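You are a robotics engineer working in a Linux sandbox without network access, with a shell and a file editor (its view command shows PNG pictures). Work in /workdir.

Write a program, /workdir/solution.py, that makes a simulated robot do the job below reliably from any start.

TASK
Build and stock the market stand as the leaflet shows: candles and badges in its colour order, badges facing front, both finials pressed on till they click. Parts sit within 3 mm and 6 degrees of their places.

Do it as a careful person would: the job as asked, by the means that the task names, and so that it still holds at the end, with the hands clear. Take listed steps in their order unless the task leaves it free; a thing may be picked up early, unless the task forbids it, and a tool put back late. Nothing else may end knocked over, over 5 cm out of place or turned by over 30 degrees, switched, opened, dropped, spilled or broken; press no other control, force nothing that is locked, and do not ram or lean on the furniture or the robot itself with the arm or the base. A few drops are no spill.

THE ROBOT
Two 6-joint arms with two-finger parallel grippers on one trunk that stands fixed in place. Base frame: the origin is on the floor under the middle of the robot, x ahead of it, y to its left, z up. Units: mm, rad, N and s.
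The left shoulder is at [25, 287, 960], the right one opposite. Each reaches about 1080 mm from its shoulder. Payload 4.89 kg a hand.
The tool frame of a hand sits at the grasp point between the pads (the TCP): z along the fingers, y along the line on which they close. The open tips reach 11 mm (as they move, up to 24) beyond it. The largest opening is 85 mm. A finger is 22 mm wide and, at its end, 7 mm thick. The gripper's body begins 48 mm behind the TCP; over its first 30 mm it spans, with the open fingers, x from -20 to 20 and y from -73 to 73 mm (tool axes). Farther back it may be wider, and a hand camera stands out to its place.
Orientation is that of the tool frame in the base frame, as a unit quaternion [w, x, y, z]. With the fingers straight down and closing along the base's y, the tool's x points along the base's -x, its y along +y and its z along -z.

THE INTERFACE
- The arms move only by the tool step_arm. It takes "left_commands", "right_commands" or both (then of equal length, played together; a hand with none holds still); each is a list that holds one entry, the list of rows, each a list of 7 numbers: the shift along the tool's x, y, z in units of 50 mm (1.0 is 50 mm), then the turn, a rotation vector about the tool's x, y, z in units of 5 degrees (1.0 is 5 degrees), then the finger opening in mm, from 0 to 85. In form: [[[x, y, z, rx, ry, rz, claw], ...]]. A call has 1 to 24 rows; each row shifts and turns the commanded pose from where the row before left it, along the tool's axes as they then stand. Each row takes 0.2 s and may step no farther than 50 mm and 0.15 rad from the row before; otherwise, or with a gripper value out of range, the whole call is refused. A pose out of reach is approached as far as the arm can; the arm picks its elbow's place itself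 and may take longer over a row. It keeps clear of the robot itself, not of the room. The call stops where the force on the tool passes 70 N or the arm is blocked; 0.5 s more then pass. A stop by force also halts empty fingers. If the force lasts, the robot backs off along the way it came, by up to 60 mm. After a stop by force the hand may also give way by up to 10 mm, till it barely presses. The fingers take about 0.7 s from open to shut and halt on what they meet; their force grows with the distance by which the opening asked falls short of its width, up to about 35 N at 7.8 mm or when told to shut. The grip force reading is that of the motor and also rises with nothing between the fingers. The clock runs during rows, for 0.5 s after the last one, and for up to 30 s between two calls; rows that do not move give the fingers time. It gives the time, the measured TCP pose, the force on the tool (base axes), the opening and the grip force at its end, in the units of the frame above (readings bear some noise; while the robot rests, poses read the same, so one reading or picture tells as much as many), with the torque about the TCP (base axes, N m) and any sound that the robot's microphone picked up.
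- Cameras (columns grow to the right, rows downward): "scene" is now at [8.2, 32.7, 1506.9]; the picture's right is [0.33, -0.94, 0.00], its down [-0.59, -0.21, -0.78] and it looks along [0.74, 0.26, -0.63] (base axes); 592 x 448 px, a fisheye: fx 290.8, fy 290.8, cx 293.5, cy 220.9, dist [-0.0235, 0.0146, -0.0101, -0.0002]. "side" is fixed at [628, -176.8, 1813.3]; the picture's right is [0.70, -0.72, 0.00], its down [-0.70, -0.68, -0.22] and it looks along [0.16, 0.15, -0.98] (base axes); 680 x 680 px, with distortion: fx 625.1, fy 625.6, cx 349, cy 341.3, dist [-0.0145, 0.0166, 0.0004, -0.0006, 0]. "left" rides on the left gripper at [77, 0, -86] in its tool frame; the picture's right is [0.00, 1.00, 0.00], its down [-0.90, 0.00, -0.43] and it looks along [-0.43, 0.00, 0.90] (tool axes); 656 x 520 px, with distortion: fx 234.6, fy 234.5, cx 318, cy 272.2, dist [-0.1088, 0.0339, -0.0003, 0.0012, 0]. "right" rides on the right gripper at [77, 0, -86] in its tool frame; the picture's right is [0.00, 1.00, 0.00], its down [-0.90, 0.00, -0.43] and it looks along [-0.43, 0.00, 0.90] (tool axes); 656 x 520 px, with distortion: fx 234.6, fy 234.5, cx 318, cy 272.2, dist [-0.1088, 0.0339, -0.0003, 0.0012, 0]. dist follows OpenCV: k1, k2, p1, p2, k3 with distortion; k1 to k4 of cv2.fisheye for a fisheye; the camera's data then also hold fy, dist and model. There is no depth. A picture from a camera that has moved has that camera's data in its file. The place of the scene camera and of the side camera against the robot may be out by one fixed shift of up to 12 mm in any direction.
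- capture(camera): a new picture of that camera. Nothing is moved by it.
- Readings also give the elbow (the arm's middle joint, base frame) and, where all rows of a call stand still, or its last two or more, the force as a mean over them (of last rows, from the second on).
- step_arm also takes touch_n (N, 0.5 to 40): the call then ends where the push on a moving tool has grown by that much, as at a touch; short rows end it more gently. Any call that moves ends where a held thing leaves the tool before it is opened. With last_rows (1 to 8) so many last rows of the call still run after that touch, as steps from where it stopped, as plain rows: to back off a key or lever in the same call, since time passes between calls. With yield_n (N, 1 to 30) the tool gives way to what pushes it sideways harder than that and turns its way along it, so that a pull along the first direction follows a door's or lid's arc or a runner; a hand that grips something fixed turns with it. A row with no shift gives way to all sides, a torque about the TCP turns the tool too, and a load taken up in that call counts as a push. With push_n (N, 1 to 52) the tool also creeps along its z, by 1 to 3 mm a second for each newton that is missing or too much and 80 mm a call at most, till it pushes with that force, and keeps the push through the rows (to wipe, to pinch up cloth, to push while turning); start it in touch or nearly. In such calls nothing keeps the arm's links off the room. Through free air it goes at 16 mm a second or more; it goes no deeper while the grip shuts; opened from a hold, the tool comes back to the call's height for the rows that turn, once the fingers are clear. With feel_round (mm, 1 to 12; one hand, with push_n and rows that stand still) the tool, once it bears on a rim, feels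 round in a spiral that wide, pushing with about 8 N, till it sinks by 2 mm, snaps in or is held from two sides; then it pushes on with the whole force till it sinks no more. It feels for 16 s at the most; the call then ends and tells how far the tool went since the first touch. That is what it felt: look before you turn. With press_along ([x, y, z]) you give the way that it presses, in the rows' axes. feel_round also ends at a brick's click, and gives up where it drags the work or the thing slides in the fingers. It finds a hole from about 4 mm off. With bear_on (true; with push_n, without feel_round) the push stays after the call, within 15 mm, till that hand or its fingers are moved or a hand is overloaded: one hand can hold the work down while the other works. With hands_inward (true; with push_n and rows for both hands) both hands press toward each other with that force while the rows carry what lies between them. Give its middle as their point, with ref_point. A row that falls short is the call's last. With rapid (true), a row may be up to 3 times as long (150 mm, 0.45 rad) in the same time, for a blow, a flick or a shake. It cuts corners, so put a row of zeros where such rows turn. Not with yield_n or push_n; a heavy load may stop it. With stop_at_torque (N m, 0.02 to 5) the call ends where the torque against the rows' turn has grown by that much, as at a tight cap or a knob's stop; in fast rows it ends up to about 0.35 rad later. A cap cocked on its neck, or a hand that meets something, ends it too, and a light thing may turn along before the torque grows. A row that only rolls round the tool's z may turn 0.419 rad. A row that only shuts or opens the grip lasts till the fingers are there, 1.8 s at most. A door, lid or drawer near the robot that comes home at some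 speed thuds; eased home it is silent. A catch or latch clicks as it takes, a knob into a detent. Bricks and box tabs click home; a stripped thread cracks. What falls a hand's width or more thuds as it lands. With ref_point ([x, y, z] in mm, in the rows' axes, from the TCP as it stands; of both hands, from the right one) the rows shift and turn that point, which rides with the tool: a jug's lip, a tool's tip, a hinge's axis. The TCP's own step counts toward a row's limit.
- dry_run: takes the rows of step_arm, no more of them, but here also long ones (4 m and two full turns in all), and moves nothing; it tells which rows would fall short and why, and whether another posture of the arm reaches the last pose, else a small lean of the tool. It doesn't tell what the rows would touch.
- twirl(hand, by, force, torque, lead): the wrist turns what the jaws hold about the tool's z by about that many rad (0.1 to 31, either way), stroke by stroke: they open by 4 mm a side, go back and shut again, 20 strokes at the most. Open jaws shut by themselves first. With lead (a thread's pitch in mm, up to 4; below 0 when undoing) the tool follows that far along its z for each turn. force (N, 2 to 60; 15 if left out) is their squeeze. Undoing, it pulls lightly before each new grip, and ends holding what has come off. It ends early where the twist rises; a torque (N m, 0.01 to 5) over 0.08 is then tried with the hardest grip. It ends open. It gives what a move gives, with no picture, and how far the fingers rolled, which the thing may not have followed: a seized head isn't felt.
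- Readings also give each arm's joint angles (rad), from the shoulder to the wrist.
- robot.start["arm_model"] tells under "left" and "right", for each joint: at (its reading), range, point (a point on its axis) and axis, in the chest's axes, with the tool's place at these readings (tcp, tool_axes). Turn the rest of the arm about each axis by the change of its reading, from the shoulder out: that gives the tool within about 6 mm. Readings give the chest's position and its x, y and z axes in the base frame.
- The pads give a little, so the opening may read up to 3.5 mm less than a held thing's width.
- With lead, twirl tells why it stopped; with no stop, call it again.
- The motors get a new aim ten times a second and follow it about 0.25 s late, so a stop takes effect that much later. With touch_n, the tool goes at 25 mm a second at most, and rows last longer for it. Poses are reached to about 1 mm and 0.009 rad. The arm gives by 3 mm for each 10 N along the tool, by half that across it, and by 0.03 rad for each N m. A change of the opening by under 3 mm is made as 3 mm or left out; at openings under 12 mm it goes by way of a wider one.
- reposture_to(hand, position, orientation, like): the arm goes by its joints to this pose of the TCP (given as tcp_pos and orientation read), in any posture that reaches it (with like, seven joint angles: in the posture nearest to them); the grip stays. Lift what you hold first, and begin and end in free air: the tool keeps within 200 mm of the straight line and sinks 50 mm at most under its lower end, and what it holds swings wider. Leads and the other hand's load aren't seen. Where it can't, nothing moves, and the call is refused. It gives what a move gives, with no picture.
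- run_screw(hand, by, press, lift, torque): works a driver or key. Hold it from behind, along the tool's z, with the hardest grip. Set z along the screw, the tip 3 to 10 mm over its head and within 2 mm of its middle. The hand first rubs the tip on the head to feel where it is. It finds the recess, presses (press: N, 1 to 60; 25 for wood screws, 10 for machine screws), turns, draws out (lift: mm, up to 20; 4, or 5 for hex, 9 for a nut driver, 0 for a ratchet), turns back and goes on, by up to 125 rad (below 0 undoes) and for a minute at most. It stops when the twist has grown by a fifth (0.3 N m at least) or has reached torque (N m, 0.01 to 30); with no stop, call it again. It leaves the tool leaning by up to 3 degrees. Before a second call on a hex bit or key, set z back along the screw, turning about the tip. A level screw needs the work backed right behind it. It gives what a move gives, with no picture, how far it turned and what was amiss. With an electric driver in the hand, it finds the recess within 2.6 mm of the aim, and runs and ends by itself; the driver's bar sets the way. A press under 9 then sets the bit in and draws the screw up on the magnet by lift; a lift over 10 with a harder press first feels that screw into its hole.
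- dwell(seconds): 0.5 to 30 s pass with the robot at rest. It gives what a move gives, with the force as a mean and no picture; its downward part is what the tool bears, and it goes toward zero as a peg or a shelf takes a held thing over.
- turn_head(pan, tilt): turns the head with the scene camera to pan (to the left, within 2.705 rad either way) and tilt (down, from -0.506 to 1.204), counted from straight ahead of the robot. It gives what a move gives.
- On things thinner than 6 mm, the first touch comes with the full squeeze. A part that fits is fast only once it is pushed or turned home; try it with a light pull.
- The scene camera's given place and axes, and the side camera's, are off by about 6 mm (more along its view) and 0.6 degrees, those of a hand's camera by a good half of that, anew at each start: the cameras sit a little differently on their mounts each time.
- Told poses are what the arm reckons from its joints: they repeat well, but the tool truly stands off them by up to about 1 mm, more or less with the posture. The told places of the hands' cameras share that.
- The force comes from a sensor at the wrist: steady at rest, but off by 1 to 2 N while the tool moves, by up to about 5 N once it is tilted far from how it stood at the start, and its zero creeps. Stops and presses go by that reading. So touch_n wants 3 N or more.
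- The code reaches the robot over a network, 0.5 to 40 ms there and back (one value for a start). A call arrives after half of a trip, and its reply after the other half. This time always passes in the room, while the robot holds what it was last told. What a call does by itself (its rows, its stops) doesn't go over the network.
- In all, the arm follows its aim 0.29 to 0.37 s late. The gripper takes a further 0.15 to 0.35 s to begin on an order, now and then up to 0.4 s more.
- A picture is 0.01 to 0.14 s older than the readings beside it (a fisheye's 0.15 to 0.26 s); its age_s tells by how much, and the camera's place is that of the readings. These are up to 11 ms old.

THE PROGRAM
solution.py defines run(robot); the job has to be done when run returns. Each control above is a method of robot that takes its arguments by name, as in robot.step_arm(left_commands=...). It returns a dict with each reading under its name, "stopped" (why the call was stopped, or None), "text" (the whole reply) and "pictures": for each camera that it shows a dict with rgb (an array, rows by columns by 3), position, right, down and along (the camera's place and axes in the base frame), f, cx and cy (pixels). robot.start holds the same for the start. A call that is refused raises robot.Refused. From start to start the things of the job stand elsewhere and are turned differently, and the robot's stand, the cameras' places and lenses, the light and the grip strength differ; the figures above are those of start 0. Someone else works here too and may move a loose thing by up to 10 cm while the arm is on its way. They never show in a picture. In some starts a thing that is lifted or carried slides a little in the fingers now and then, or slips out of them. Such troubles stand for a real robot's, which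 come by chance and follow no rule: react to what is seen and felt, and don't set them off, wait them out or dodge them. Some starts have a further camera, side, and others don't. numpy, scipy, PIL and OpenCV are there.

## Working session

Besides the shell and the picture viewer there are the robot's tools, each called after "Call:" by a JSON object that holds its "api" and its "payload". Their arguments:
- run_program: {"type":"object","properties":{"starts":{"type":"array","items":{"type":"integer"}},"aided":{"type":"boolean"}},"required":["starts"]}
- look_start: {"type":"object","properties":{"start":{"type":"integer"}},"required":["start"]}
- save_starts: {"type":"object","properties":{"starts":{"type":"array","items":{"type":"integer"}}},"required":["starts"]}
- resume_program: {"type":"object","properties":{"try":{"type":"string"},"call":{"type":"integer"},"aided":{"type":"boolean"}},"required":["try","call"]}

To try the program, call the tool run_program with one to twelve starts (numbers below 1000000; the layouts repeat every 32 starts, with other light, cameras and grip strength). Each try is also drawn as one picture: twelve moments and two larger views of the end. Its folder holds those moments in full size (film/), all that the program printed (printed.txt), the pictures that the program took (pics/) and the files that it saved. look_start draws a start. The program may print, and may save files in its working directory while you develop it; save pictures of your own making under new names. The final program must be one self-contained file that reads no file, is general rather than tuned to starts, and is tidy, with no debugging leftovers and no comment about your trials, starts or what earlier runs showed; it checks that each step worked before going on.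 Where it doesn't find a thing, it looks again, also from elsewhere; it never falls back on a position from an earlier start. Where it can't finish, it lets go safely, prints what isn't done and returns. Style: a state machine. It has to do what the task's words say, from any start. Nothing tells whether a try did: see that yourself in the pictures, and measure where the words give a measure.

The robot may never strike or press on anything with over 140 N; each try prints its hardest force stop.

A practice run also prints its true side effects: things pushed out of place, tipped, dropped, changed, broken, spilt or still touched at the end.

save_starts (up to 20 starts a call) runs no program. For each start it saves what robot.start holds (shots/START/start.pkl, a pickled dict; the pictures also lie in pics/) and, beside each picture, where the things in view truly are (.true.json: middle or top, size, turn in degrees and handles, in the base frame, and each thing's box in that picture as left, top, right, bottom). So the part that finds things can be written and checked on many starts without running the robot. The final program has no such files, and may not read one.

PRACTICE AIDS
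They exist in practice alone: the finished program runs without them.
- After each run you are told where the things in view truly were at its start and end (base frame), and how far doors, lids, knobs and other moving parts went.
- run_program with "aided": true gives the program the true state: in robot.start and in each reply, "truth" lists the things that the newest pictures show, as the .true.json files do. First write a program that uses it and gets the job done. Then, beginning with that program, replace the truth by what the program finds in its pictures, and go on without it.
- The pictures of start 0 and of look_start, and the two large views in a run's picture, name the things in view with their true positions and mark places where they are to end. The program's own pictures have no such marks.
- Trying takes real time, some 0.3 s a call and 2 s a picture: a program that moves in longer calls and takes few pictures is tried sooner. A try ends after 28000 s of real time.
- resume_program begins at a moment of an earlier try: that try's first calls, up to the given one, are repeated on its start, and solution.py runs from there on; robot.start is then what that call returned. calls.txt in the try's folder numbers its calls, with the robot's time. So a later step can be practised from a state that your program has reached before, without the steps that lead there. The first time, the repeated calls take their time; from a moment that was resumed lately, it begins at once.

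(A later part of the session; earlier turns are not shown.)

```bash
cd /workdir && cat src/g_job.py dev/tail.py
```

```text
# ---------------------------------------------------------------------------
# The job
# ---------------------------------------------------------------------------

BADGE_COLOURS = ("orange", "green", "blue", "purple")
CANDLE_COLOURS = ("red", "yellow", "green", "purple")
BADGE_SPOTS = [(-101 + 12 * i, 58.5 - i, 0) for i in ROW]       # on the leaflet, in the picture of the finished stand
CANDLE_SPOTS = [(103.6 + 26.9 * i, 31, 0) for i in ROW]         # and in the one from above

# Poses to look over the table from: position, yaw and tilt.
TOURS = {
    "right": [((860, -290, 1000), 0, 0), ((880, -240, 980), 0, 20), ((900, -20, 950), 0, 45),
              ((870, 10, 1000), 0, 20), ((790, 10, 1000), 0, 0)],
    "left": [((800, 320, 1000), 0, 0), ((900, 320, 980), 0, 10)],
}
LOOK_HEIGHT = 920.0

# How far a pose may be off: mm along and degrees about the thing's own axes.
SETTLED = (2.5, 2.5, 0, 0, 0, 1.2)
IN_SEAT = (0.5, 0.5, 0.4, 0.5, 0.5, 0.3)
IN_TRAY = (0.8, 0.8, 0.5, 1.5, 1.5, 0.7)
IN_HAND = (1.5, 0.4, 1.5, 0.4, 2.0, 0.4)

HOPS = [(0, 0)] + [1.1 * way[:2] for way in compass(6)] + [2.2 * way[:2] for way in compass(10)]


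class Step:
    """A place on the base, the part that belongs there, and the steps whose parts carry it."""

    def __init__(self, kind, colour, place, supports=()):
        self.kind, self.colour, self.place, self.supports = kind, colour, place, supports
        self.part = None

    def __str__(self):
        return f"{self.colour} {self.kind}"

    def seat(self, base):
        """Where the part has to go, as its supports really stand."""
        if not self.supports:
            return base.world() @ self.place
        x, y, z = self.place[:3, 3]
        first, last = self.supports[0], self.supports[-1]
        xs = (x - 50, x + 50) if first is last else (first.place[0, 3], last.place[0, 3])
        left, right = [carry(support.part.pose @ inverse(support.place), (at, y, z + HANDLING[self.kind].depth))
                       for support, at in zip((first, last), xs)]
        yaw = 0 if self.kind == "finial" else np.degrees(np.arctan2(*(right - left)[1::-1]))
        return base.world() @ at_height(pose((left + right) / 2), z) @ turn(EZ, yaw)


def leaflet_steps(badges, candles):
    sides = [Step("side", "brown", shift(x, 0, 8) @ turn(EZ, 90)) for x in (-125, 125)]
    lower = Step("candle shelf", "pink", shift(0, -30, 56), sides)
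    upper = Step("badge shelf", "teal", shift(0, 30, 92), sides)
    posts = [Step("post", "amber", shift(x, 30, 93), [upper]) for x in (-100, 100)]
    return (sides + [lower, upper]
            + [Step("badge", colour, shift(44 * i, 30, 95), [upper]) for colour, i in zip(badges, ROW)]
            + [Step("candle", colour, shift(54 * i, -30, 20), [lower]) for colour, i in zip(candles, ROW)]
            + posts + [Step("sign", "cream", shift(0, 30, 175), posts)]
            + [Step("finial", "red", post.place @ shift(z=119), [post]) for post in posts])


class Job:
    """The state machine. Each state is a method that returns the next one."""

    def __init__(self, robot):
        self.hands = [Hand(robot, "left"), Hand(robot, "right")]
        self.left, self.right = self.hands
        self.hand = None
        self.things, self.loose, self.steps, self.views = [], [], [], []
        self.base = self.tray = self.leaflet = self.step = self.plan = self.goal = self.room_at = None
        self.slides = 0

    def run(self):
        state = self.survey
        while state:
            try:
                log("state", state.__name__, quiet=True)  #dev
                state = state()
            except Trouble as trouble:
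                print(f"{self.step or 'start'}: {trouble}")
                return

    # ----- moving and looking -----

    def use(self, hand):
        """Park the other arm, so that this one has the table to itself."""
        if hand is not self.hand:
            other = self.right if hand is self.left else self.left
            self.travel(other, tool_pose((470, 460 * other.sign, 1050)))
            self.hand = hand

    def travel(self, hand, goal):
        for T in route(hand, goal, self.things):
            if (distance(T, hand.tool) > 1.5 or angle(T, hand.tool) > 1) and not hand.go(T, 32 if hand.load else 45):
                raise Trouble(f"the {hand.name} arm was stopped: {hand.stopped}")

    def look_from(self, hand, T):
        self.use(hand)
        self.travel(hand, hand.within_reach(T))
        return hand.look()

    def tour(self, hand):
        return [self.look_from(hand, tool_pose(*stop)) for stop in TOURS[hand.name]]

    def circle(self, hand, thing, yaws, height):
        """Views of a thing with the hand turned by each of the yaws."""
        views = []
        for yaw in yaws:
            over = at_height(pose(thing.world()[:3, 3]), height) @ turn(EZ, yaw)
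            tools = [hand.within_reach(over @ tool_pose((x, y, 0), 0, tilt))
                     for x in (-40, 0, 40) for y in (-50, 0, 50) for tilt in (0, 20)]
            tools = [T for T in tools if hand.strain(T) < np.inf
                     and crowding(hand, T, hand.claw, obstacles_of(self.things)) == 0]
            if tools:
                best = max(tools, key=lambda T: self.last_view(hand).moved_to(T).coverage(thing))
                views.append(self.look_from(hand, best))
        return views

    def last_view(self, hand):
        return [view for view in self.views if view.hand is hand][-1]

    def find(self, kind, colour, views, z, yaws, spread):
        for score, T in ColourMap(views).places(SHAPES[kind].marks, shift(z=z), yaws, 2):
            thing = Thing(kind, colour, T)
            fit(views, {thing: spread}, self.things, (12, 8, 4, 2))
            log("find", kind, round(score, 2), thing.pose[:3, 3], round(yaw_of(thing.pose), 1), round(lean_of(thing.pose), 1), round(agreement(views, [thing], self.things), 2))  #dev
            if score > 0.45:
                self.things.append(thing)
                return thing
        raise Trouble(f"the {kind} is not to be seen")

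    def fill_tray(self, views):
        def add(kind, colour, T):
            self.loose.append(Thing(kind, colour, T, self.tray))
            self.things.append(self.loose[-1])
            return self.loose[-1]

        for x in (35, 90):
            add("side", "brown", shift(x, 70, 4) @ turn(EZ, 90))
        for x in (-90, -30):
            add("post", "amber", shift(x, 115, 5))
        for kind, y, colours in (("badge", -120, BADGE_COLOURS), ("candle", -55, CANDLE_COLOURS)):
            row = [add(kind, None, shift(58 * i, y, 4)) for i in ROW]
            table = [[presence(views, Thing(kind, colour, part.world()), []) for colour in colours] for part in row]
            order, lead = best_order(np.array([table]), colours)
            log(kind, order, round(lead, 2))  #dev
            for part, colour in zip(row, order):
                part.colour = colour
        x, y = self.tray.pose[:2, 3]
        on_tray = ColourMap(views, self.things, ((x - 130, x + 130), (y - 130, y + 130)))
        for score, T in on_tray.places(SHAPES["finial"].marks, shift(z=TABLE_Z + TRAY_TOP), [0], 2):
            log("finial", round(score, 2), (inverse(self.tray.pose) @ T)[:3, 3])  #dev
            add("finial", "red", inverse(self.tray.pose) @ T)

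    # ----- states -----

    def survey(self):
        for hand in self.hands:
            hand.claw = 20.0
        self.views = views = self.tour(self.right)
        self.base = self.find("base", "wood", views, TABLE_Z, FULL_TURN, ON_TABLE)
        self.tray = self.find("tray", "wood", views, TABLE_Z, FULL_TURN, ON_TABLE)
        self.leaflet = self.find("leaflet", "cream", views[1:3], TABLE_Z, np.arange(-150, -30, 3.0), LEANING)
        views += self.circle(self.right, self.base, (-60, 75), 950)
        fit(views, {self.base: ON_TABLE, self.tray: ON_TABLE}, self.things, (10, 6, 3, 2, 2), calibrate=True)
        self.fill_tray(views)
        self.views = self.views + self.tour(self.left)
        self.views += self.circle(self.left, self.base, (0, -75, 60), 950)
        fit(self.views, {self.base: ON_TABLE}, self.things, (10, 6, 3, 2, 2), calibrate=True)
        log("base", self.base.pose[:3, 3], round(yaw_of(self.base.pose), 2), [round(agreement([v], [self.base], self.things), 2) for v in self.views])  #dev
        views = self.views[len(views):]
        for kind, colour in (("candle shelf", "pink"), ("badge shelf", "teal"), ("sign", "cream")):
            self.loose.append(self.find(kind, colour, views, RACK_Z, HALF_TURN, ON_RACK))
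        return self.read_leaflet

    def read_leaflet(self):
        (badges, sure_a), (candles, sure_b) = [
            max((read_row(view, self.leaflet, spots, colours) for view in self.views), key=lambda found: found[1])
            for spots, colours in ((BADGE_SPOTS, BADGE_COLOURS), (CANDLE_SPOTS, CANDLE_COLOURS))]
        print("leaflet: badges", *badges, "; candles", *candles)
        log("leads", round(sure_a, 2), round(sure_b, 2))  #dev
        self.steps = leaflet_steps(badges, candles)
        return self.make_room

    def parts_for(self, step):
        return [part for part in self.loose if (part.kind, part.colour) == (step.kind, step.colour)]

    def make_room(self):
        """Draw the base to where the arms reach all its places, if they do so badly where it lies."""
        demands = [(self.parts_for(step)[0], step.place) for step in self.steps
                   if step.kind in ("side", "badge", "finial") and abs(step.place[0, 3]) > 50]
        self.room_at = self.room_at or ColourMap(self.views, self.things).room_around(self.base)
        found = self.slides < 3 and plan_slide(self.base, demands, self.hands, self.things, self.room_at)
        self.slides += 1
        if not found:
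            return self.choose
        self.plan, self.goal = found
        log("slide to", self.goal[:3, 3], round(yaw_of(self.goal)), self.plan.hand.name, round(self.plan.cost, 1))  #dev
        return self.approach

    def choose(self):
        self.step = next((step for step in self.steps if not step.part), None)
        if not self.step:
            return self.finish
        plans = [plan_move(part, self.step.seat(self.base), self.hands, self.things) for part in self.parts_for(self.step)]
        if not any(plans):
            raise Trouble("no grip reaches both the part and its place")
        self.plan = min(filter(None, plans), key=lambda plan: plan.cost)
        log("==", str(self.step), self.plan.hand.name, tool_angles(self.plan.grip).round(), round(self.plan.cost, 1))  #dev
        return self.approach

    def grip_pose(self):
        return self.plan.part.world() @ self.plan.pick_turn @ self.plan.grip

    def spot(self, reaches):
        """Look at the part to be taken, and bring its pose up to date."""
        part, view = self.plan.part, self.hand.look()
        before = part.world()  #dev
        if part.parent:
            free = {part.parent: SETTLED, part: (3, 3, 0.3, 0.05, 0.05, 0.05) if part.kind == "finial" else IN_TRAY}
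        else:
            free = {part: SETTLED if part is self.base else (2, 2, 1.5, 1, 1.5, 1)}
        fit([view], free, self.things, reaches)
        self.hand.trust(view)
        log("spot", twist_between(before, part.world())[:3], edge_count([view], [part], self.things), round(presence([view], part, self.things), 2), "skew", self.hand.skew[:3, 3])  #dev
        keep(view, free, self.things)  #dev

    def approach(self):
        hand = self.plan.hand
        self.use(hand)
        hand.claw = self.plan.handling.opening
        over = shift(z=self.plan.handling.clear) @ self.grip_pose()
        self.travel(hand, hand.within_reach(at_height(over, max(LOOK_HEIGHT, over[2, 3]))))
        self.spot((6, 3, 2))
        return self.descend

    def descend(self):
        hand, goal = self.hand, self.grip_pose()
        if not (hand.go(shift(z=self.plan.handling.clear) @ goal, 25) and hand.go(shift(z=6) @ goal, touch_n=6)):
            log(hand.stopped, hand.force)  #dev
            raise Trouble("the fingers met something")
        self.spot((4, 2))
        goal = self.grip_pose()
        hand.go(shift(z=3) @ goal, touch_n=4)
        hand.glide((goal - hand.tool)[:3, 3], 2.0, touch_n=4)
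        log("at grip", twist_between(goal, hand.tool)[:3], hand.stopped, hand.force)  #dev
        return self.grasp

    def grasp(self):
        hand, plan = self.hand, self.plan
        held = inverse(hand.tool) @ plan.part.world() @ plan.pick_turn
        hand.grip(0.0)
        log("grasp", hand.opening, hand.force, twist_between(inverse(plan.grip), held)[:3])  #dev
        if not -4 < hand.opening - plan.handling.width < 2:
            raise Trouble("the fingers did not close on the part")
        if plan.part is self.base:
            return self.slide
        hand.take(plan.part, between_pads(held, plan.grip))
        return self.lift

    def slide(self):
        hand, base = self.hand, self.base
        grip = inverse(base.world()) @ hand.tool
        path = slide_path(base.world(), self.goal)
        hand.follow([T @ grip for T in path[1:]])
        log("slid", hand.stopped, hand.force, hand.opening, twist_between(self.goal @ grip, hand.tool)[:3])  #dev
        base.put(shift(z=TABLE_Z) @ turn(EZ, 0) @ pose((*(hand.tool @ inverse(grip))[:2, 3], 0)) @ turn(EZ, yaw_of(hand.tool @ inverse(grip))))
        hand.grip(self.plan.handling.opening)
        hand.rise(30)
        views = self.circle(hand, base, (0,), 950)
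        before = base.pose  #dev
        fit(views, {base: ON_TABLE}, self.things, (12, 8, 4, 2))
        log("base", base.pose[:3, 3], round(yaw_of(base.pose), 1), twist_between(before, base.pose), edge_count(views, [base], self.things))  #dev
        return self.make_room

    def lift(self):
        hand = self.hand
        if not hand.rise(20, 4.0, touch_n=15):
            log(hand.stopped, hand.force)  #dev
            raise Trouble("the part does not come free")
        self.loose.remove(self.plan.part)
        return self.bring

    def seated_tool(self):
        return self.step.seat(self.base) @ self.plan.seat_turn @ inverse(self.plan.part.pose)

    def bring(self):
        self.travel(self.hand, shift(z=self.plan.handling.depth + 9) @ self.seated_tool())
        return self.align

    def align(self):
        hand, part = self.hand, self.plan.part
        view = hand.look()
        before = part.pose, self.base.pose  #dev
        free = {self.base: SETTLED, part: IN_HAND}
        free.update({step.part: IN_SEAT for step in self.steps[:4] + list(self.step.supports) if step.part})
        fit([view], free, self.things, (5, 3, 2))
        hand.trust(view)
        keep(view, free, self.things)  #dev
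        log("align part", tw(before[0], part.pose), edge_count([view], [part], self.things), "base", tw(before[1], self.base.pose), edge_count([view], list(free)[2:] + [self.base], self.things), "skew", hand.skew[:3, 3])  #dev
        return self.insert

    def offset(self):
        """The held part's pose against its seat: mm and degrees in the seat's axes."""
        twist = twist_between(self.step.seat(self.base) @ self.plan.seat_turn, self.plan.part.world())
        return np.r_[twist[:3], np.degrees(twist[3:])]

    def hover(self, aside, height):
        """Shift the held part to this place over its seat."""
        for _ in range(2):
            miss = (pose((*aside, height)) @ self.step.seat(self.base) - self.plan.part.world())[:3, 3]
            if np.hypot(*miss[:2]) > 0.45 or abs(miss[2]) > 1.5:
                self.hand.glide(miss)
            log("steer", self.offset(), quiet=True)  #dev

    def sink(self, height, force, step):
        """Lower the held part to this height over its seat, or till it bears with the force; its height then."""
        self.hand.glide((0, 0, height - self.offset()[2]), step, touch_n=force)
        log("sink", force, self.offset(), "TOUCH" if self.hand.stopped else "", self.hand.force)  #dev
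        return self.offset()[2]

    def insert(self):
        """Lower the part; where it lands on the rim of its seat, hop round till it goes in."""
        hand, depth = self.hand, self.plan.handling.depth
        hand.go(shift(z=depth + 4) @ self.seated_tool())
        for aside in HOPS:
            self.hover(aside, depth + 2.5)
            if self.sink(depth - 7, 9, 1.5) < depth - 2.5:
                return self.push_home
            hand.rise(depth + 2.5 - self.offset()[2])
        keep(hand.look(), [self.base, self.plan.part], self.things)  #dev
        raise Trouble("the part does not go in")

    def push_home(self):
        if self.offset()[2] > 12:
            self.sink(6, 12, 4.0)
        for force in (10, 25):
            if self.sink(-3, force, 1.5) < 0.8:
                break
        if self.step.kind == "finial":
            self.hand.press(30)
            log("pressed", self.offset(), self.hand.force)  #dev
        if self.offset()[2] > 4 and self.step.kind != "finial":
            keep(self.hand.look(), [self.base, self.plan.part], self.things)  #dev
            raise Trouble("the part does not go home")
        return self.release

    def release(self):
        hand, part, step = self.hand, self.plan.part, self.step
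        seat = step.seat(self.base)
        hand.grip(self.plan.handling.opening)
        hand.load = None
        part.put(seat, self.base)
        step.part = part
        hand.rise(self.plan.handling.clear + 10, 15)
        return self.verify

    def verify(self):
        part, view = self.plan.part, self.hand.look()
        free = {self.base: SETTLED, part: (1, 1, 1.5, 1.5, 1.5, 1)}
        free.update({step.part: IN_SEAT for step in self.steps[:4] if step.part not in (None, part)})
        fit([view], free, self.things, (5, 3, 2))
        keep(view, free, self.things)  #dev
        log("verify", tw(self.step.place, part.pose), edge_count([view], [part], self.things), round(presence([view], part, self.things), 2))  #dev
        return self.choose

    def finish(self):
        for hand in self.hands:
            self.travel(hand, tool_pose((470, 460 * hand.sign, 1050)))
        print("The stand is built and stocked.")


def run(robot):
    Job(robot).run()


# ---- dev harness ----
import pickle, os, time, traceback, glob
np.set_printoptions(suppress=True, precision=1, linewidth=250)
LOG = []
CLOCK = {'calls': 0, 't': 0.0, 'pics': 0}
def log(*a, quiet=False):
    LOG.append(f"[{CLOCK['calls']} {CLOCK['t']:.0f}s p{CLOCK['pics']}] " + ' '.join(str(x) for x in a).replace('np.float64', ''))
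    if OFFLINE: print(LOG[-1]) if not quiet or OFFLINE > 1 else None
    else:
        with open('log.txt', 'a') as f: f.write(('. ' if quiet else '') + LOG[-1] + '\n')
def tw(A, B):
    t = twist_between(A, B); return np.r_[t[:3], np.degrees(t[3:])]
def extra(text):
    return ' | '.join(l for l in text.split('\n') if not l.startswith(('t:', 'left_', 'right_', 'chest', 'head', 'left joints allow', 'right joints allow')) and 'as much as was asked' not in l)
def keep(view, free, things): pass
OFFLINE = 0
class Recorder:
    def __init__(s, robot, past=None, upto=0):
        s.robot, s.past, s.upto, s.i = robot, past, upto, 0
        s.Refused = getattr(robot, 'Refused', RuntimeError)
        s.start = past[0] if past else robot.start
        s.file = open('record.pkl', 'wb') if robot else None
        s.dump(s.start)
    def dump(s, x):
        if s.file: pickle.dump(pack(x), s.file); s.file.flush()
    def __getattr__(s, name):
        def call(**k):
            replay = s.past and s.i + 1 < len(s.past) and (CLOCK['calls'] < s.upto or not s.robot)
            if replay:
                s.i += 1; r = s.past[s.i]
                if r['call'] != name: raise SystemError(f"replay wants {name}, has {r['call']} at {CLOCK}")
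                r = unpack(r)
            elif not s.robot: raise SystemError('end of record')
            else:
                r = dict(getattr(s.robot, name)(**k)); r['call'] = name; r['args'] = k
            s.dump(r)
            CLOCK['pics'] += name == 'capture'; CLOCK['calls'] += 1
            CLOCK['t'] = r.get('t', CLOCK['t'])
            if name != 'capture' and extra(r['text']): log('>', extra(r['text']))
            return r
        return call
def pack(r):
    r = dict(r); r['pictures'] = {k: dict(p, rgb=p['rgb'] if isinstance(p['rgb'], bytes) else cv2.imencode('.png', np.asarray(p['rgb']), [16, 1])[1].tobytes()) for k, p in r.get('pictures', {}).items()}
    return r
def unpack(r):
    r = dict(r); r['pictures'] = {k: dict(p, rgb=cv2.imdecode(np.frombuffer(p['rgb'], np.uint8), 1)) for k, p in r.get('pictures', {}).items()}
    return r
def load_record(name):
    out = []
    with open(glob.glob(f'/workdir/runs/{name}/record.pkl')[0], 'rb') as f:
        try:
            while True: out.append(pickle.load(f))
        except EOFError: pass
    out[0] = unpack(out[0])
    return out
RESUME = None
def run(robot):
    t0 = time.time()
    r = Recorder(robot, load_record(RESUME[0]), RESUME[1]) if RESUME else Recorder(robot)
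    try: Job(r).run()
    except Exception: log(traceback.format_exc()); print(traceback.format_exc()[-400:])
    print(CLOCK, round(time.time() - t0), round(time.process_time()))
```

```bash
cd /workdir && cat dev/lib.py dev/cases.py dev/calls.py dev/lg.sh /tmp/fake.py; ls runs/009_start0 runs/009_start0/film; nproc; free -g; df -h /workdir | tail -1
```

```text
import glob,pickle,sys,os,json,time
def source(skip=()): return ''.join(open(f).read() for f in sorted(glob.glob('/workdir/src/*.py')) if os.path.basename(f)[0] not in skip)
exec(compile(source(),'src','exec'))
np.set_printoptions(suppress=True,precision=2,linewidth=200)
class FakeRobot:
    def __init__(s,n): s.start=pickle.load(open(f'/workdir/shots/{n%32}/start.pkl','rb'))
def truth(n):
    th={}
    for f in glob.glob(f'/workdir/shots/{n%32}/pics/*.true.json'):
        for t in json.load(open(f))['things']: th[(t['name'],tuple(t['centre']))]=t
    return [th[k] for k in sorted(th)]
def draw(v,things,k=2,allt=None):
    im=cv2.resize(np.clip(v.rgb[:,:,::-1],0,255).astype(np.uint8),None,fx=k,fy=k,interpolation=cv2.INTER_CUBIC)
    for m in matches_of([v],things,allt or things,2):
        e,w,loc=m.errors()
        for p,ee in zip(v.lens(loc),e):
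            c=(0,255,0) if abs(ee)<.5 else (0,200,255) if abs(ee)<1.2 else (0,0,255)
            cv2.circle(im,tuple(np.round(((p+.5)*k-.5)*8).astype(int)),7,c,-1,cv2.LINE_AA,3)
    return im
def grid(ims,c,name='/workdir/v/a.png'):
    ims=list(ims)
    while len(ims)%c: ims.append(ims[0]*0)
    cv2.imwrite(name,np.vstack([np.hstack(ims[i:i+c]) for i in range(0,len(ims),c)]))
def P(x,y,z,yaw=0): return shift(x,y,z)@turn(EZ,yaw)
class R0:
    def __init__(s,st): s.start=st
SURV=[1,5,6,9,12,15,17,21,26,27,28,30]
def survey(n):
    st,sh=pickle.load(open(f'/workdir/runs/007_start{n}/shots.pkl','rb')); r=R0(st)
    H={k:Hand(r,k) for k in('left','right')}
    return H,[View(H[s['cam']],s,s['opening']) for s in sh]
KIND={'stall stand base':('base','wood'),'badge shelf':('badge shelf','teal'),'candle shelf':('candle shelf','pink'),'stall sign':('sign','cream')}
def true_things(n):
    out={}
    for t in truth(n):
        if t['name'] in KIND:
            k,c=KIND[t['name']]; x,y,z=t['centre']; T=P(x,y,z-t['size'][2]/2,t['yaw'])
            if k=='base': T=T@shift(0,1,0)
            out[k]=Thing(k,c,T); out[k].tilt=t['tilt']
    c=np.array([t['centre'] for t in truth(n) if t['name']=='stall candle']); yaw=[t['yaw'] for t in truth(n) if t['name']=='stall candle'][0]
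    out['tray']=Thing('tray','wood',P(*c.mean(0)[:2],740,yaw)@shift(0,55,0))
    return out

exec(open('/workdir/dev/tail.py').read()); OFFLINE=1
_REC={}
def record(run):
    if run not in _REC: _REC[run]=load_record(run)
    return _REC[run]
def cases(run):
    if not os.path.exists(f'/workdir/runs/{run}/cases.pkl'): os.system(f'python /workdir/dev/cases.py {run}')
    return pickle.load(open(f'/workdir/runs/{run}/cases.pkl','rb'))
class Case:
    def __init__(s,run,c,after=False):
        if isinstance(c,int): c=[x for x in cases(run) if x['call']==c][0]
        rec=record(run); s.c=c; s.hands={n:Hand(R0(rec[0]),n) for n in('left','right')}
        for n,(m,g,t) in c['hands'].items(): h=s.hands[n]; h.mount,h.gain,h.tool=m.copy(),g.copy(),t.copy()
        s.things=[Thing(k,col,(c['after'][i] if after else T).copy()) for i,(k,col,T,*_) in enumerate(c['things'])]
        for t,(_,_,_,p,h,pv) in zip(s.things,c['things']): t.parent=None if p is None else s.things[p]; t.holder=s.hands.get(h); t.pivot=pv
        s.free={s.things[i]:v for i,v in c['free'].items()}; s.part=None if c['part'] is None else s.things[c['part']]
        s.views=[]
        for call,n,op,w in c['views']:
            v=View(s.hands[n],unpack(rec[call])['pictures'][n],op); v.wobble=w.copy(); s.views.append(v)
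        s.view=s.views[-1]; s.base=s.things[0]
    def fit(s): fit(s.views,s.free,s.things,*s.c['args'],**s.c['kw']); return s
def crop(v,things,allt,point,r=80,k=4,dots=True):
    u=v.pixels(np.array([point]))[0]; im=draw(v,things if dots else [],k,allt)
    x,y=np.clip(u[0],r,656-r)*k,np.clip(u[1],r,520-r)*k
    return im[int(y-r*k):int(y-r*k)+2*r*k,int(x-r*k):int(x-r*k)+2*r*k]
# replay a run with its own solution.py; save every fit's inputs as plain data
import sys,pickle,os,copy
def make(run):
    G={'__name__':'sol'}; exec(compile(open(f'/workdir/runs/{run}/solution.py').read(),'sol','exec'),G)
    G['OFFLINE']=1; G['log']=lambda *a,**k:None; G['print']=lambda *a,**k:None
    out=[]; fit=G['fit']; V=G['View']; init=V.__init__
    def vinit(s,*a): init(s,*a); s.call=G['CLOCK']['calls']
    V.__init__=vinit
    rec=G['Recorder'](None,G['load_record'](run)); job=G['Job'](rec)
    def spy(views,free,others,*a,**k):
        allt=list(dict.fromkeys([*others,*free]))
        st=sys._getframe(1); names=[]
        while st: names.append(st.f_code.co_name); st=st.f_back
        c=dict(call=G['CLOCK']['calls'],who=names[:3],args=a,kw=k,step=str(job.step),
          things=[(t.kind,t.colour,t.pose.copy(),allt.index(t.parent) if t.parent else None,t.holder.name if t.holder else None,t.pivot.copy()) for t in allt],
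          free={allt.index(t):v for t,v in free.items()},part=allt.index(job.plan.part) if job.plan and job.plan.part in allt else None,
          views=[(v.call,v.hand.name,v.opening,v.wobble.copy()) for v in views],
          hands={h.name:(h.mount.copy(),h.gain.copy(),h.tool.copy()) for h in job.hands})
        r=fit(views,free,others,*a,**k); c['after']=[t.pose.copy() for t in allt]; out.append(c); return r
    G['fit']=spy
    try: job.run()
    except SystemError as e: print(e)
    pickle.dump(out,open(f'/workdir/runs/{run}/cases.pkl','wb'))
if __name__=='__main__':
    for r in sys.argv[1:]: make(r)
# calls.py RUN FROM TO
exec(open('/workdir/dev/lib.py').read()); exec(open('/workdir/dev/tail.py').read())
rec=load_record(sys.argv[1])
for i in range(int(sys.argv[2]),min(int(sys.argv[3])+1,len(rec))):
    r=rec[i]
    if r['call']=='capture': print(i,'capture'); continue
    h='left' if 'left_commands' in r['args'] else 'right'
    rows=r['args'].get(h+'_commands',[[]])[0]
    print(i,f"{r['t']:.1f}",h[0],len(rows),{k:v for k,v in r['args'].items() if k in('touch_n','push_n','yield_n')},r[h+'_tcp_pos'],'F',r[h+'_force'],'T',r[h+'_torque'],r[h+'_opening'],r[h+'_grip_force'],extra(r['text'])[:60],'STOP' if r['stopped'] else '')
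#!/bin/bash
# lg.sh RUN FROM TO : compact log by call number
awk -v a=${2:-0} -v b=${3:-99999} '/^\[/{n=substr($1,2)+0} !/^\. /{ if(n>=a&&n<=b) print}' /workdir/runs/$1/log.txt | sed 's/ p[0-9]*\]/]/; s/  */ /g; s/\[ /[/g; s/ \]/]/g; s/-0\. /0 /g; s/\. / /g; s/\.\]/]/g; s/-0\]/0]/g; s/; the commanded pose.*//' | cut -c1-190
# dry check with survey pictures: nearest recorded picture per capture
exec(open('/workdir/dev/lib.py').read()); exec(open('/workdir/dev/tail.py').read()); OFFLINE=1
st,sh=pickle.load(open('/workdir/runs/007_start5/shots.pkl','rb'))
class Fake:
    start=st
    def __init__(s):
        s.r=dict(st); s.T={}
        for n in('left','right'): s.T[n]=Hand(s,n).tool
    def step_arm(s,**k):
        for n in s.T:
            if n+'_commands' in k:
                rows=k[n+'_commands'][0]; assert len(rows)<=24
                for r in rows:
                    assert np.linalg.norm(r[:3])<=1 and np.linalg.norm(r[3:6])*np.radians(5)<=.15
                    s.T[n]=s.T[n]@pose(np.array(r[:3])*50,spin(np.radians(np.array(r[3:6])*5)))
                x,y,z,w=Rotation.from_matrix(s.T[n][:3,:3]).as_quat(); s.r[n+'_tcp_pos']=s.T[n][:3,3]; s.r[n+'_orientation']=[w,x,y,z]; s.r[n+'_opening']=r[6] or J.plan.handling.width
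        return s.r
    def capture(s,camera):
        p=min([x for x in sh if x['cam']==camera],key=lambda x:distance(x['tool'],s.T[camera])+3*angle(x['tool'],s.T[camera]))
        return {'pictures':{camera:p}}
Hand.trust=lambda s,v:None
J=Job(Fake()); J.run()
runs/009_start0:
calls.txt
cases.pkl
film
film.png
log.txt
pics
printed.txt
record.pkl
solution.py

runs/009_start0/film:
00_0s.png
01_26s.png
02_69s.png
03_94s.png
04_137s.png
05_171s.png
06_238s.png
07_304s.png
08_422s.png
09_521s.png
10_676s.png
11_744s.png
2
               total        used        free      shared  buff/cache   available
Mem:               3           0           3           0           0           3
Swap:              0           0           0
/dev/vda        252G  2.6G   79G   4% /
```

View /workdir/start0/pics/000_side.png

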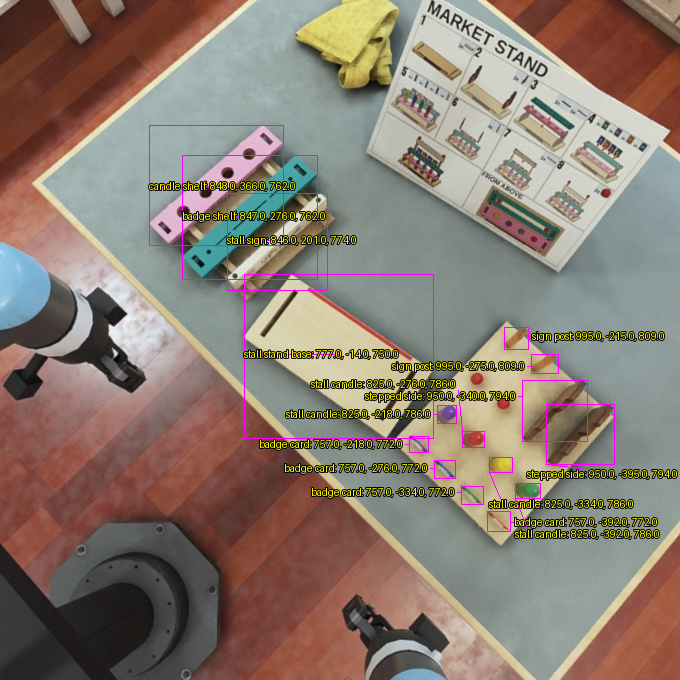

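```bash
cd /workdir && dev/lg.sh 009_start0 0 1000 | cut -c1-220 | head -230
```

```text
[16 15s] find base 0.6 [782.5 -15.6 740] 98.6 0.0 0.89
[16 15s] find tray 0.72 [883.9 -306.3 740] -90.4 0.0 0.72
[16 15s] find leaflet 0.98 [1142 11.8 739.6] -80.9 0.2 0.98
[21 26s] badge ['purple', 'blue', 'green', 'orange'] 0.32
[21 26s] candle ['purple', 'red', 'yellow', 'green'] 0.4
[21 26s] finial 1.0 [-30 30 16]
[21 26s] finial 1.0 [-90 29.9 16]
[36 47s] base [775.9 -13.7 740] 98.97 [0.64, 0.96, 1.0, 0.99, 0.99, 0.96, 1.0, 0.93, 0.82, 0.83, 0.98, 0.97]
[36 47s] find candle shelf 0.79 [848.3 366.9 756] -0.9 0.2 0.93
[36 47s] find badge shelf 0.82 [847 276.3 756.1] -0.9 0.5 0.91
[36 47s] find sign 0.85 [845.9 201.4 755.7] -0.9 0.2 0.99
[36 47s] leads 0.31 0.35
[36 47s] slide to [735.9 -13.7 740] 79 left 19.4
[39 59s] spot [0.1 -0.6 0] (426, 435) 1.0 skew [-0.2 0.1 -0.7]
[42 62s] spot [-0.7 0.7 0] (185, 188) 1.0 skew [0 -0.2 -0.2]
[44 64s] at grip [-0.4 -0.4 -0.1] None [0.1 0.6 0.2]
[45 65s] grasp 20.0 [-0.1 3.3 0.6] [0.5 0.9 -0.4]
[46 69s] > stopped in row 11 (left hand): the held thing left the tool
[46 69s] slid stopped in row 11 (left hand): the held thing left the tool
[51 74s] base [760.7 -14.9 740] 90.3 [4.7 -25.3 0 0 0 0.2] (206, 445)
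[51 74s] slide to [740.7 -14.9 740] 80 left 19.7
[54 78s] spot [1.3 -6.5 0] (405, 435) 1.0 skew [0.1 -0.1 -0.7]
[57 81s] spot [-0.6 0.3 0] (181, 184) 1.0 skew [0 -0.1 -0.3]
[59 83s] at grip [-0.5 0.3 0.1] None [-0.1 -0.2 -0.2]
[60 84s] grasp 20.0 [0.5 0.4 0] [-0.3 1.3 -0.1]
[61 86s] slid None [0.8 0.8 2.9] 21.2 [-0.2 0.6 -0.5]
[66 91s] base [754.9 -16.8 740] 86.2 [-0.4 -11.8 0 0 0 0.1] (425, 445)
[66 91s] == brown side right [0 16 0] 2.6
[72 102s] spot [0.6 0 0] (120, 126) 1.0 skew [0.3 -0.1 1]
[75 106s] spot [0.5 0.4 -0.2] (93, 93) 0.97 skew [0.3 -0.1 1]
[77 108s] at grip [0 0 -0.5] None [1.4 -0.3 0.5]
[78 110s] grasp 8.8 [1.8 -0.4 1.1] [0.5 0.2 -0.5]
[83 119s] align part [0.1 0.1 0.2 -0.1 -0.1 -0.1] (69, 70) base [-0.3 0.6 0 0 0 -0.1] (237, 248) skew [0.1 -0.1 0]
[87 124s] sink 9 [0.2 0.1 5.6 0 -0.1 -0.1] [-0.6 0.3 0.4]
[88 126s] sink 10 [-0.2 0 1.8 -0.1 -0.3 -0.1] TOUCH [-0.6 0.7 2]
[89 127s] sink 25 [0.3 0 1.3 -0.1 -0.6 -0.1] [2.2 1.4 10.6]
[92 131s] verify [0.5 0.4 -0.8 0.1 -0.7 0] (135, 136) 1.0
[92 131s] == brown side right [0 8 0] 2.5
[95 137s] spot [-0.1 -0.5 0.1] (121, 128) 1.0 skew [0.1 -0.1 0.9]
[98 142s] spot [0.4 0.4 -0.1] (94, 102) 0.9 skew [0.2 -0.2 0.9]
[100 144s] at grip [-0.4 1 -0.3] None [0.7 -0.3 0.7]
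[101 145s] grasp 8.8 [0.8 -0.3 0.6] [0 -0.6 -0.4]
[106 154s] align part [-0.3 0.3 -0.4 -0.1 0.1 -0.1] (74, 76) base [-0.3 0.2 0 0 0 0.1] (240, 253) skew [0.1 -0.2 0.4]
[110 159s] sink 9 [-0.1 -0.2 4.8 -0.2 0.2 -0.2] [-0.8 1.4 1.3]
[111 161s] sink 10 [0 0 0.5 -0.2 -0.1 -0.2] [0.5 1 5.9]
[114 164s] verify [0.4 0.1 -2.5 -0.2 -0.1 -0.1] (117, 122) 1.0
[114 164s] == pink candle shelf left [0 8 0] 0.1
[120 177s] spot [-0.3 -0.8 -0.3] (314, 314) 0.94 skew [0 0.1 0]
[123 181s] spot [0.1 0.1 0.2] (172, 191) 0.92 skew [0 0 0]
[125 183s] at grip [0.8 0.4 0] None [0.3 0.3 0.2]
[126 185s] grasp 54.0 [-0.1 -0.1 0.9] [0.8 -0.5 0.2]
[131 192s] align part [-0.2 -0.3 0 -0.1 -0.1 -0.1] (134, 138) base [0.1 -0.3 0 0 0 -0.2] (81, 81) skew [0 0 0]
[135 196s] sink 9 [-0.3 -0.3 9.9 0.2 -0.1 0] [0.7 0.5 -0.5]
[136 199s] sink 10 [-0.2 -0.3 0.2 0.2 -0.2 0.1] [-1.8 1.8 5.6]
[139 202s] verify [-0.1 0.6 -0.1 0.5 0.2 -0.2] (257, 269) 0.86
[139 202s] == teal badge shelf left [0 8 0] 0.1
[142 206s] spot [-0.2 -0.1 -0.1] (352, 352) 1.0 skew [0 0 0]
[145 210s] spot [0 -0.2 0.3] (211, 212) 1.0 skew [0 0 0]
[147 212s] at grip [0.8 0.3 -0.6] None [0.5 0.5 0.4]
[148 213s] grasp 54.0 [-0.6 0.5 0.8] [0.8 -0.4 -0.4]
[153 220s] align part [-0.2 -0.3 -2.6 0 -0.1 0] (172, 178) base [-0.1 0 0 0 0 0] (155, 158) skew [0 0 0]
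[157 225s] sink 9 [-0.5 0.3 8.6 0.1 0 0] [0.2 0.1 -0.5]
[158 227s] sink 10 [-0.4 0.5 0.2 -0.1 -0.1 -0.1] [-0.6 0.8 4.2]
[161 230s] verify [0.1 0.3 0.2 1.1 0.2 -0.2] (314, 321) 1.0
[161 230s] == blue badge right [0 8 0] 0.8
[166 239s] spot [-0.1 -0.5 0] (36, 73) 0.59 skew [0.3 -0.1 1]
[169 243s] spot [1.2 0.4 0] (55, 64) 0.67 skew [0.2 -0.2 0.6]
[171 245s] at grip [0.1 0.5 -0.4] None [0.8 -0.6 1.1]
[172 246s] grasp 5.5 [0.2 -0.8 0.4] [0.2 -0.4 -0.4]
[177 256s] align part [-0.2 0.2 -0.2 0.1 0 0] (49, 52) base [0.5 0.3 0 0 0 0.2] (328, 355) skew [0.2 -0.1 0]
[181 260s] sink 9 [0 -0.5 11.1 0 0 0.2] TOUCH [0.4 -0.2 2.1]
[185 264s] sink 9 [0.2 -1.6 11.3 0 0 0.2] TOUCH [0.8 0.2 1.8]
[188 267s] sink 9 [0.9 -0.7 11.1 0 0.1 0.2] TOUCH [0.7 -0.2 1.7]
[192 271s] sink 9 [1.3 0.5 11.1 0 0.1 0.2] TOUCH [1 -0.5 2]
[196 275s] sink 9 [0.2 0.8 11 0 0 0.2] TOUCH [0.6 0 2.1]
[199 279s] sink 9 [-0.6 1.3 2.2 0.1 0 0] [0.5 0.3 1.8]
[200 281s] sink 10 [-0.8 1 2.2 0 0.1 0.2] TOUCH [0.5 0.3 2.3]
[201 282s] sink 25 [-0.3 0.9 2 0 0.1 0] [-1 0.3 11.4]
[204 285s] verify [-0.2 1.3 0.3 3.8 -0.2 -1.2] (46, 64) 0.84
[204 285s] == orange badge right [180 8 0] 0.9
[207 288s] spot [-1.1 -1 0] (57, 72) 0.67 skew [0.2 0 0.5]
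[210 292s] spot [-0.8 0 0.1] (42, 72) 0.69 skew [0.1 0.1 0.3]
[212 294s] at grip [0 -0.2 -0.4] None [0.7 -0.2 1.2]
[213 295s] grasp 5.5 [2.1 0 1.3] [0 0 -0.4]
[218 305s] align part [-0.7 -0.5 0.5 0.2 0.6 0.1] (61, 66) base [-0.6 -0.7 0 0 0 -0.2] (338, 341) skew [0 -0.1 0.1]
[220 308s] sink 9 [0.4 -0.3 2.3 -0.2 0.2 0.2] [0.5 -1.3 0.6]
[221 310s] sink 10 [0.9 -0.1 1 -0.3 0 0.3] [-0.8 -1.7 8.5]
[222 311s] sink 25 [1.4 -0.3 0.9 -0.3 -0.1 0.3] [-2.1 -2.7 15.9]
[225 314s] verify [-1 -0.6 -0.1 0.8 0.3 0.1] (68, 76) 0.64
[225 314s] == purple badge right [180 8 0] 0.8
[229 321s] spot [0.6 -0.9 0] (26, 72) 0.58 skew [0 0.1 0.4]
[232 325s] spot [-1.2 0.7 0.2] (64, 72) 0.54 skew [0.1 0 0.2]
[234 327s] at grip [0.6 0.5 -0.6] None [0.7 0.1 1.5]
[235 328s] grasp 5.5 [2.5 0.3 1.6] [-0.6 0.4 -0.6]
[240 338s] align part [0.4 -0.3 0 0.3 -0.3 -0.1] (56, 66) base [-0.4 -0.2 0 0 0 -0.1] (380, 385) skew [0.1 0 0.2]
[244 343s] sink 9 [-0.5 -0.2 9.1 0.2 -0.1 0.1] TOUCH [0.7 -1 0.8]
[247 346s] sink 9 [0.2 -1 9 0.1 -0.1 0.1] TOUCH [-0.2 -0.8 1.3]
[251 351s] sink 9 [1.5 -0.9 9 0.1 -0.1 0.1] TOUCH [0 -1.2 1.6]
[254 355s] sink 9 [0.7 0.5 2.3 0.3 0 0.1] [0.6 -0.9 0.7]
[255 356s] sink 10 [0.6 0.4 -0.1 0.1 0 0.1] [-0.5 -1.4 6.7]
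[258 359s] verify [-0.5 0.6 0.4 3.8 -0.1 0.8] (28, 64) 0.68
[258 359s] == green badge right [0 0 0] 0.9
[261 362s] spot [1.2 -0.2 0] (38, 46) 0.65 skew [0.1 -0.1 0.7]
[264 366s] spot [0.4 1 0] (64, 72) 0.65 skew [0.1 -0.1 0.3]
[266 368s] at grip [-0.1 -0.1 0.7] None [0.5 -0.4 1.2]
[267 369s] grasp 5.5 [0.3 -0.3 0.9] [0 0.1 0.7]
[272 379s] align part [-0.1 0 0 0 0 0] (35, 37) base [0.6 0.7 0 0 0 0] (263, 267) skew [0 0 0.1]
[276 384s] sink 9 [-0.3 0.3 2.1 0.2 -0.2 0.2] [0.4 -0.2 1.2]
[277 385s] sink 10 [-0.1 0 0.5 0.1 -0.4 0.3] [-0.9 -0.9 8.7]
[280 389s] verify [0.1 -0.6 0.5 1.8 0.1 -3.1] (42, 61) 0.97
[280 389s] == yellow candle right [0 8 0] 0.0
[284 396s] spot [-1 0.3 -0.1] (68, 69) 0.94 skew [0.2 -0.1 0.9]
[287 400s] spot [-0.8 0.8 0.2] (57, 64) 0.92 skew [0.2 -0.1 1.2]
[289 402s] at grip [0.1 0.2 0.6] None [0.8 -0.8 1.6]
[290 404s] grasp 22.0 [0.8 -0.6 1.7] [-0.3 0 0.6]
[295 410s] align part [1.2 0.1 -0.3 0 -0.4 0] (10, 56) base [-0.3 -0.9 0 0 0 0.2] (497, 624) skew [0 0 -0.2]
[298 414s] sink 9 [-0.1 -0.2 49.5 0.2 -0.3 0.2] TOUCH [1.3 -0.5 1.8]
[302 418s] sink 9 [1.2 0.3 41.8 0.3 -0.3 0.2] [1.1 -0.5 1.1]
[303 420s] sink 12 [0.9 0.2 5.6 0.2 -0.2 0.2] [3.6 -0.6 2.2]
[304 422s] sink 10 [1 0.2 1.4 0.2 -0.3 0.2] [3.1 -0.4 8.4]
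[305 424s] sink 25 [1.1 0.2 1.4 0.2 -0.3 0.2] [1.3 -1.2 15.9]
[308 427s] verify [-0.7 0.1 0.2 0.4 -0.1 -0.1] (27, 41) 0.56
[308 427s] == purple candle right [0 8 0] 0.0
[311 429s] spot [0 -0.2 -0.2] (39, 69) 0.56 skew [0.2 0.2 0.8]
[314 433s] spot [0 0.3 0.2] (32, 65) 0.67 skew [0.2 0.2 1.1]
[316 435s] at grip [-0.2 0.7 0.9] None [1 -0.4 0.9]
[317 437s] grasp 22.0 [0.8 -0.4 0.9] [-0.6 -0.8 0.8]
[322 442s] align part [2.7 0 -0.1 -0.1 -1.9 0] (17, 56) base [0 -0.1 0 0 0 0] (543, 679) skew [0 -0.1 -0.2]
[326 447s] sink 9 [0 -0.2 49.2 0.2 0 -0.1] TOUCH [1 -0.8 1.6]
[329 451s] sink 9 [1.3 0.7 41 0.2 -0.2 -0.1] [3 -0.6 1.7]
[330 453s] sink 12 [1.3 1 5.2 0.2 0 -0.1] [1 -0.5 1.1]
[331 455s] sink 10 [1.1 0.4 1.2 0.2 0 -0.1] [-0.2 -1.1 9.1]
[332 456s] sink 25 [1.3 0.1 1.2 0.1 -0.2 -0.1] [1.5 -0.8 15.9]
[335 460s] verify [-0.6 0.7 -0.4 0.8 0.5 -0.2] (31, 41) 1.0
[335 460s] == green candle right [0 8 0] 0.0
[338 463s] spot [0.8 0 -0.2] (46, 70) 0.7 skew [0.1 -0.1 1]
[341 467s] spot [-0.3 0.5 0.1] (40, 64) 0.77 skew [0.1 -0.1 0.8]
[343 469s] at grip [0.3 0.4 -0.3] None [1.1 -0.7 1.5]
[344 471s] grasp 21.2 [1.2 -0.6 1.2] [-0.4 -0.2 -0.3]
[349 478s] align part [2.6 -0.1 -0.2 -0.1 -1.9 0] (13, 53) base [-0.1 0 0 0 0 0] (539, 659) skew [0 -0.1 -0.1]
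[351 482s] sink 9 [1.5 0.1 41.9 0 -0.8 0.2] [4.5 -0.1 2.2]
[352 484s] sink 12 [1.7 0.2 6.2 0 -0.7 0.2] [5.5 -1.4 2.7]
[353 486s] sink 10 [1.6 0.5 0.8 0.1 -0.8 0.2] [6.3 -1.9 9.4]
[354 487s] sink 25 [1.7 0.5 0.8 0.1 -0.8 0.2] [4.6 -2.4 16.4]
[357 490s] verify [-0.3 0.7 -0.2 0.8 0.4 -0.1] (31, 41) 1.0
[357 490s] == red candle right [0 8 0] 0.1
[361 495s] spot [-0.5 -0.4 -0.2] (51, 69) 0.81 skew [0.1 0 0.8]
[364 499s] spot [0.1 0.5 0] (48, 63) 0.91 skew [0.2 0.1 1.2]
[366 501s] at grip [0.4 0.9 -0.2] None [1.5 -0.5 0.9]
[367 502s] grasp 22.0 [1.3 -0.2 1.3] [0.9 -1.4 -0.1]
[372 509s] align part [0.3 -0.6 0.4 -0.5 -0.5 0] (54, 55) base [0.1 -0.1 0 0 0 0] (451, 537) skew [0 0 -0.1]
[376 513s] sink 9 [0.2 0.1 41.2 -0.2 0.3 0] [1.4 -0.6 0.4]
[377 516s] sink 12 [0.3 0.4 5.8 -0.2 0.3 0] [1.5 -0.1 0.5]
[378 518s] sink 10 [0.6 -0.1 1.4 -0.2 0.3 0] [-0.1 -1.5 9.6]
[379 519s] sink 25 [0.5 0.1 1.4 -0.2 0.1 0] [0.7 -2.4 16]
[382 523s] verify [0.2 0.8 0 0.9 -0.1 0] (36, 41) 1.0
[382 523s] == amber post right [0 24 0] 0.5
[386 530s] spot [-0.2 0.6 -0.3] (123, 125) 1.0 skew [0.3 0 0.6]
[389 534s] spot [0 -0.1 -0.3] (76, 103) 0.96 skew [0.4 0 1]
[391 536s] at grip [-0.4 -0.3 0.5] None [2.3 -0.2 1.7]
[392 537s] grasp 14.0 [2.4 -0.5 1.8] [-0.7 0.4 0.3]
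[397 544s] align part [0.2 0.4 -0.5 0 -0.3 0] (57, 63) base [-0.2 0.6 0 0 0 -0.1] (447, 537) skew [-0.1 0 -0.3]
[401 549s] sink 9 [0.3 0.4 4.7 -0.2 0.2 -0.1] [2.9 0.2 2.2]
[402 551s] sink 10 [0.5 0.5 0 -0.2 0.1 -0.1] [1.1 -1.1 8]
[405 554s] verify [1.1 0.4 -0.6 -0.4 0 -0.2] (123, 125) 1.0
[405 554s] == amber post right [0 24 0] 0.5
[409 558s] spot [-0.3 0.9 -0.3] (125, 125) 1.0 skew [0.2 0.1 0.4]
[412 562s] spot [-0.3 0 -0.2] (77, 103) 0.98 skew [0.3 0.1 0.6]
[414 564s] at grip [0.2 -0.4 0] None [2.4 -0.4 1.5]
[415 566s] grasp 14.0 [2.3 -0.4 1.3] [-0.1 0.4 0.1]
[420 573s] align part [0.8 0.2 -0.7 0 -0.7 0] (57, 61) base [-0.5 0.4 0 0 0 -0.1] (311, 333) skew [0 0 0.1]
[423 577s] sink 9 [0.4 -0.1 10.5 0.3 -0.1 0.2] TOUCH [1.6 0.4 2.7]
[426 581s] sink 9 [0 -1.4 10.6 0.3 -0.1 0.2] TOUCH [1.2 0.8 2.8]
[430 585s] sink 9 [1.8 -0.2 4.3 0.3 -0.2 0.1] [1.4 1.1 1.9]
[431 587s] sink 10 [1.8 0.1 -0.8 0.4 -0.3 0.1] [1 1.2 5.7]
[434 590s] verify [1.6 -0.1 -1.5 -0.1 -0.4 -0.2] (117, 119) 1.0
[434 590s] == cream sign left [0 8 0] 0.1
[440 600s] spot [-0.4 -0.2 0.7] (148, 148) 1.0 skew [0 0 0.1]
[443 604s] spot [0.1 -0.1 -0.4] (101, 106) 1.0 skew [0 0 0]
[445 606s] at grip [-0.3 0.1 -0.3] None [0.1 0.1 -0.3]
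[446 607s] grasp 16.0 [-0.3 0.2 -0.1] [0 0 -0.4]
[451 614s] align part [0 -0.3 -0.1 0 0.2 0] (63, 68) base [-0.1 0.2 0 0 0 0] (245, 393) skew [0 0.1 -0.1]
[454 618s] sink 9 [0.1 0 37.5 0.3 -0.1 0.1] [0.2 0.2 -0.2]
[455 620s] sink 12 [0.1 -0.1 5.8 0.3 -0.1 0.1] [0.4 0.3 -0.2]
[456 622s] sink 10 [-0.6 0 -1 0.3 0.3 0.1] [0.2 -0.4 3.1]
[459 625s] verify [1 0.4 0.9 0.3 -0.9 -0.2] (139, 142) 1.0
[459 625s] == red finial right [0 8 0] 1.7
[465 635s] spot [1.3 -1 0] (21, 21) 1.0 skew [0.1 0.1 1]
[468 638s] spot [1.4 0.4 0] (21, 21) 1.0 skew [0.2 0.1 1.4]
[470 640s] at grip [-0.3 0.5 -0.5] None [1 -0.7 0.6]
[471 642s] grasp 20.0 [1.4 -0.9 0.9] [-0.3 -0.5 -0.5]
[476 649s] align part [0.1 0.3 0 0.1 -0.1 0] (11, 11) base [0.4 -0.6 0 0 0 0.1] (382, 434) skew [0 0.1 -0.4]
[479 653s] sink 9 [-0.2 0.1 9.1 -0.1 0 -0.2] TOUCH [0.5 0.3 2.2]
[483 657s] sink 9 [0.4 -1.2 8.9 -0.1 0 -0.2] TOUCH [0.1 -0.1 2.2]
[487 661s] sink 9 [1 0.2 9.2 0 -0.1 -0.2] TOUCH [0.8 0.5 1.7]
[491 666s] sink 9 [0.8 1 8.9 0 -0.1 -0.2] TOUCH [0 0.3 1.7]
[495 670s] sink 9 [-0.1 0.4 9.1 -0.1 0 -0.2] TOUCH [0.7 0.1 1.7]
[499 674s] sink 9 [-1 -0.1 8.9 0 -0.1 -0.2] TOUCH [0.5 0.1 2]
[503 678s] sink 9 [-0.5 -1 9.2 0 -0.1 -0.2] TOUCH [0.9 0.1 1.7]
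[507 683s] sink 9 [0.1 -2 9.1 0 -0.1 -0.2] TOUCH [0.9 0 1.7]
[511 687s] sink 9 [2.5 -2.4 8.8 -0.1 0 -0.2] TOUCH [1 0.3 1.7]
[514 690s] sink 9 [2 -1.2 1.4 -0.1 -0.2 -0.2] [0.6 0.2 1]
[515 692s] sink 10 [2.1 -1.7 1 -0.2 -0.1 -0.2] [0.4 0.4 7.9]
[516 693s] > heard: snap
[516 693s] sink 25 [2.2 -0.9 0 -0.4 -0.3 -0.3] [0.5 0.5 13.7]
[517 694s] pressed [2.2 -2.1 -5 -0.5 -0.3 -0.3] [0 0.4 21.2]
[520 697s] verify [0.7 0.2 1.5 0.2 0.1 0] (21, 21) 1.0
[520 697s] == red finial right [0 8 0] 1.7
[524 702s] spot [0.8 -0.2 0] (21, 21) 1.0 skew [0.1 0.2 0.9]
[527 706s] spot [1.4 -0.1 0] (21, 21) 1.0 skew [0.2 0.1 0.8]
[529 708s] at grip [0.8 -0.1 -0.5] None [1.3 0.2 0.6]
[530 709s] grasp 20.0 [1.9 0 0.3] [0.8 -0.1 -0.4]
[535 716s] align part [0.4 0.2 0.2 0 -0.2 0] (11, 11) base [-0.1 0.3 0 0 0 0] (301, 330) skew [0 0 -0.3]
[539 721s] sink 9 [0.4 -0.2 8.4 -0.6 -0.5 0.3] TOUCH [0.7 0.2 2]
[542 725s] sink 9 [0.3 -1.6 8.4 -0.3 -0.5 0.4] TOUCH [0.7 0.2 2.1]
[545 728s] sink 9 [0.7 -0.6 8.3 -0.6 -0.1 0.4] TOUCH [1.2 0.2 2.1]
[549 733s] sink 9 [1.5 0.9 1.1 -0.1 0 0.4] [1.2 0.5 1.2]
[550 734s] sink 10 [1.8 0.7 0.6 -0.3 -0.1 0.4] [1.3 0.3 6.2]
[551 735s] > heard: snap
[551 735s] pressed [1.9 0.5 -4.5 -0.7 -0.4 0.3] [1.2 1.1 20.9]
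[554 738s] verify [0.9 0 0.9 0 0 0] (21, 21) 1.0
```

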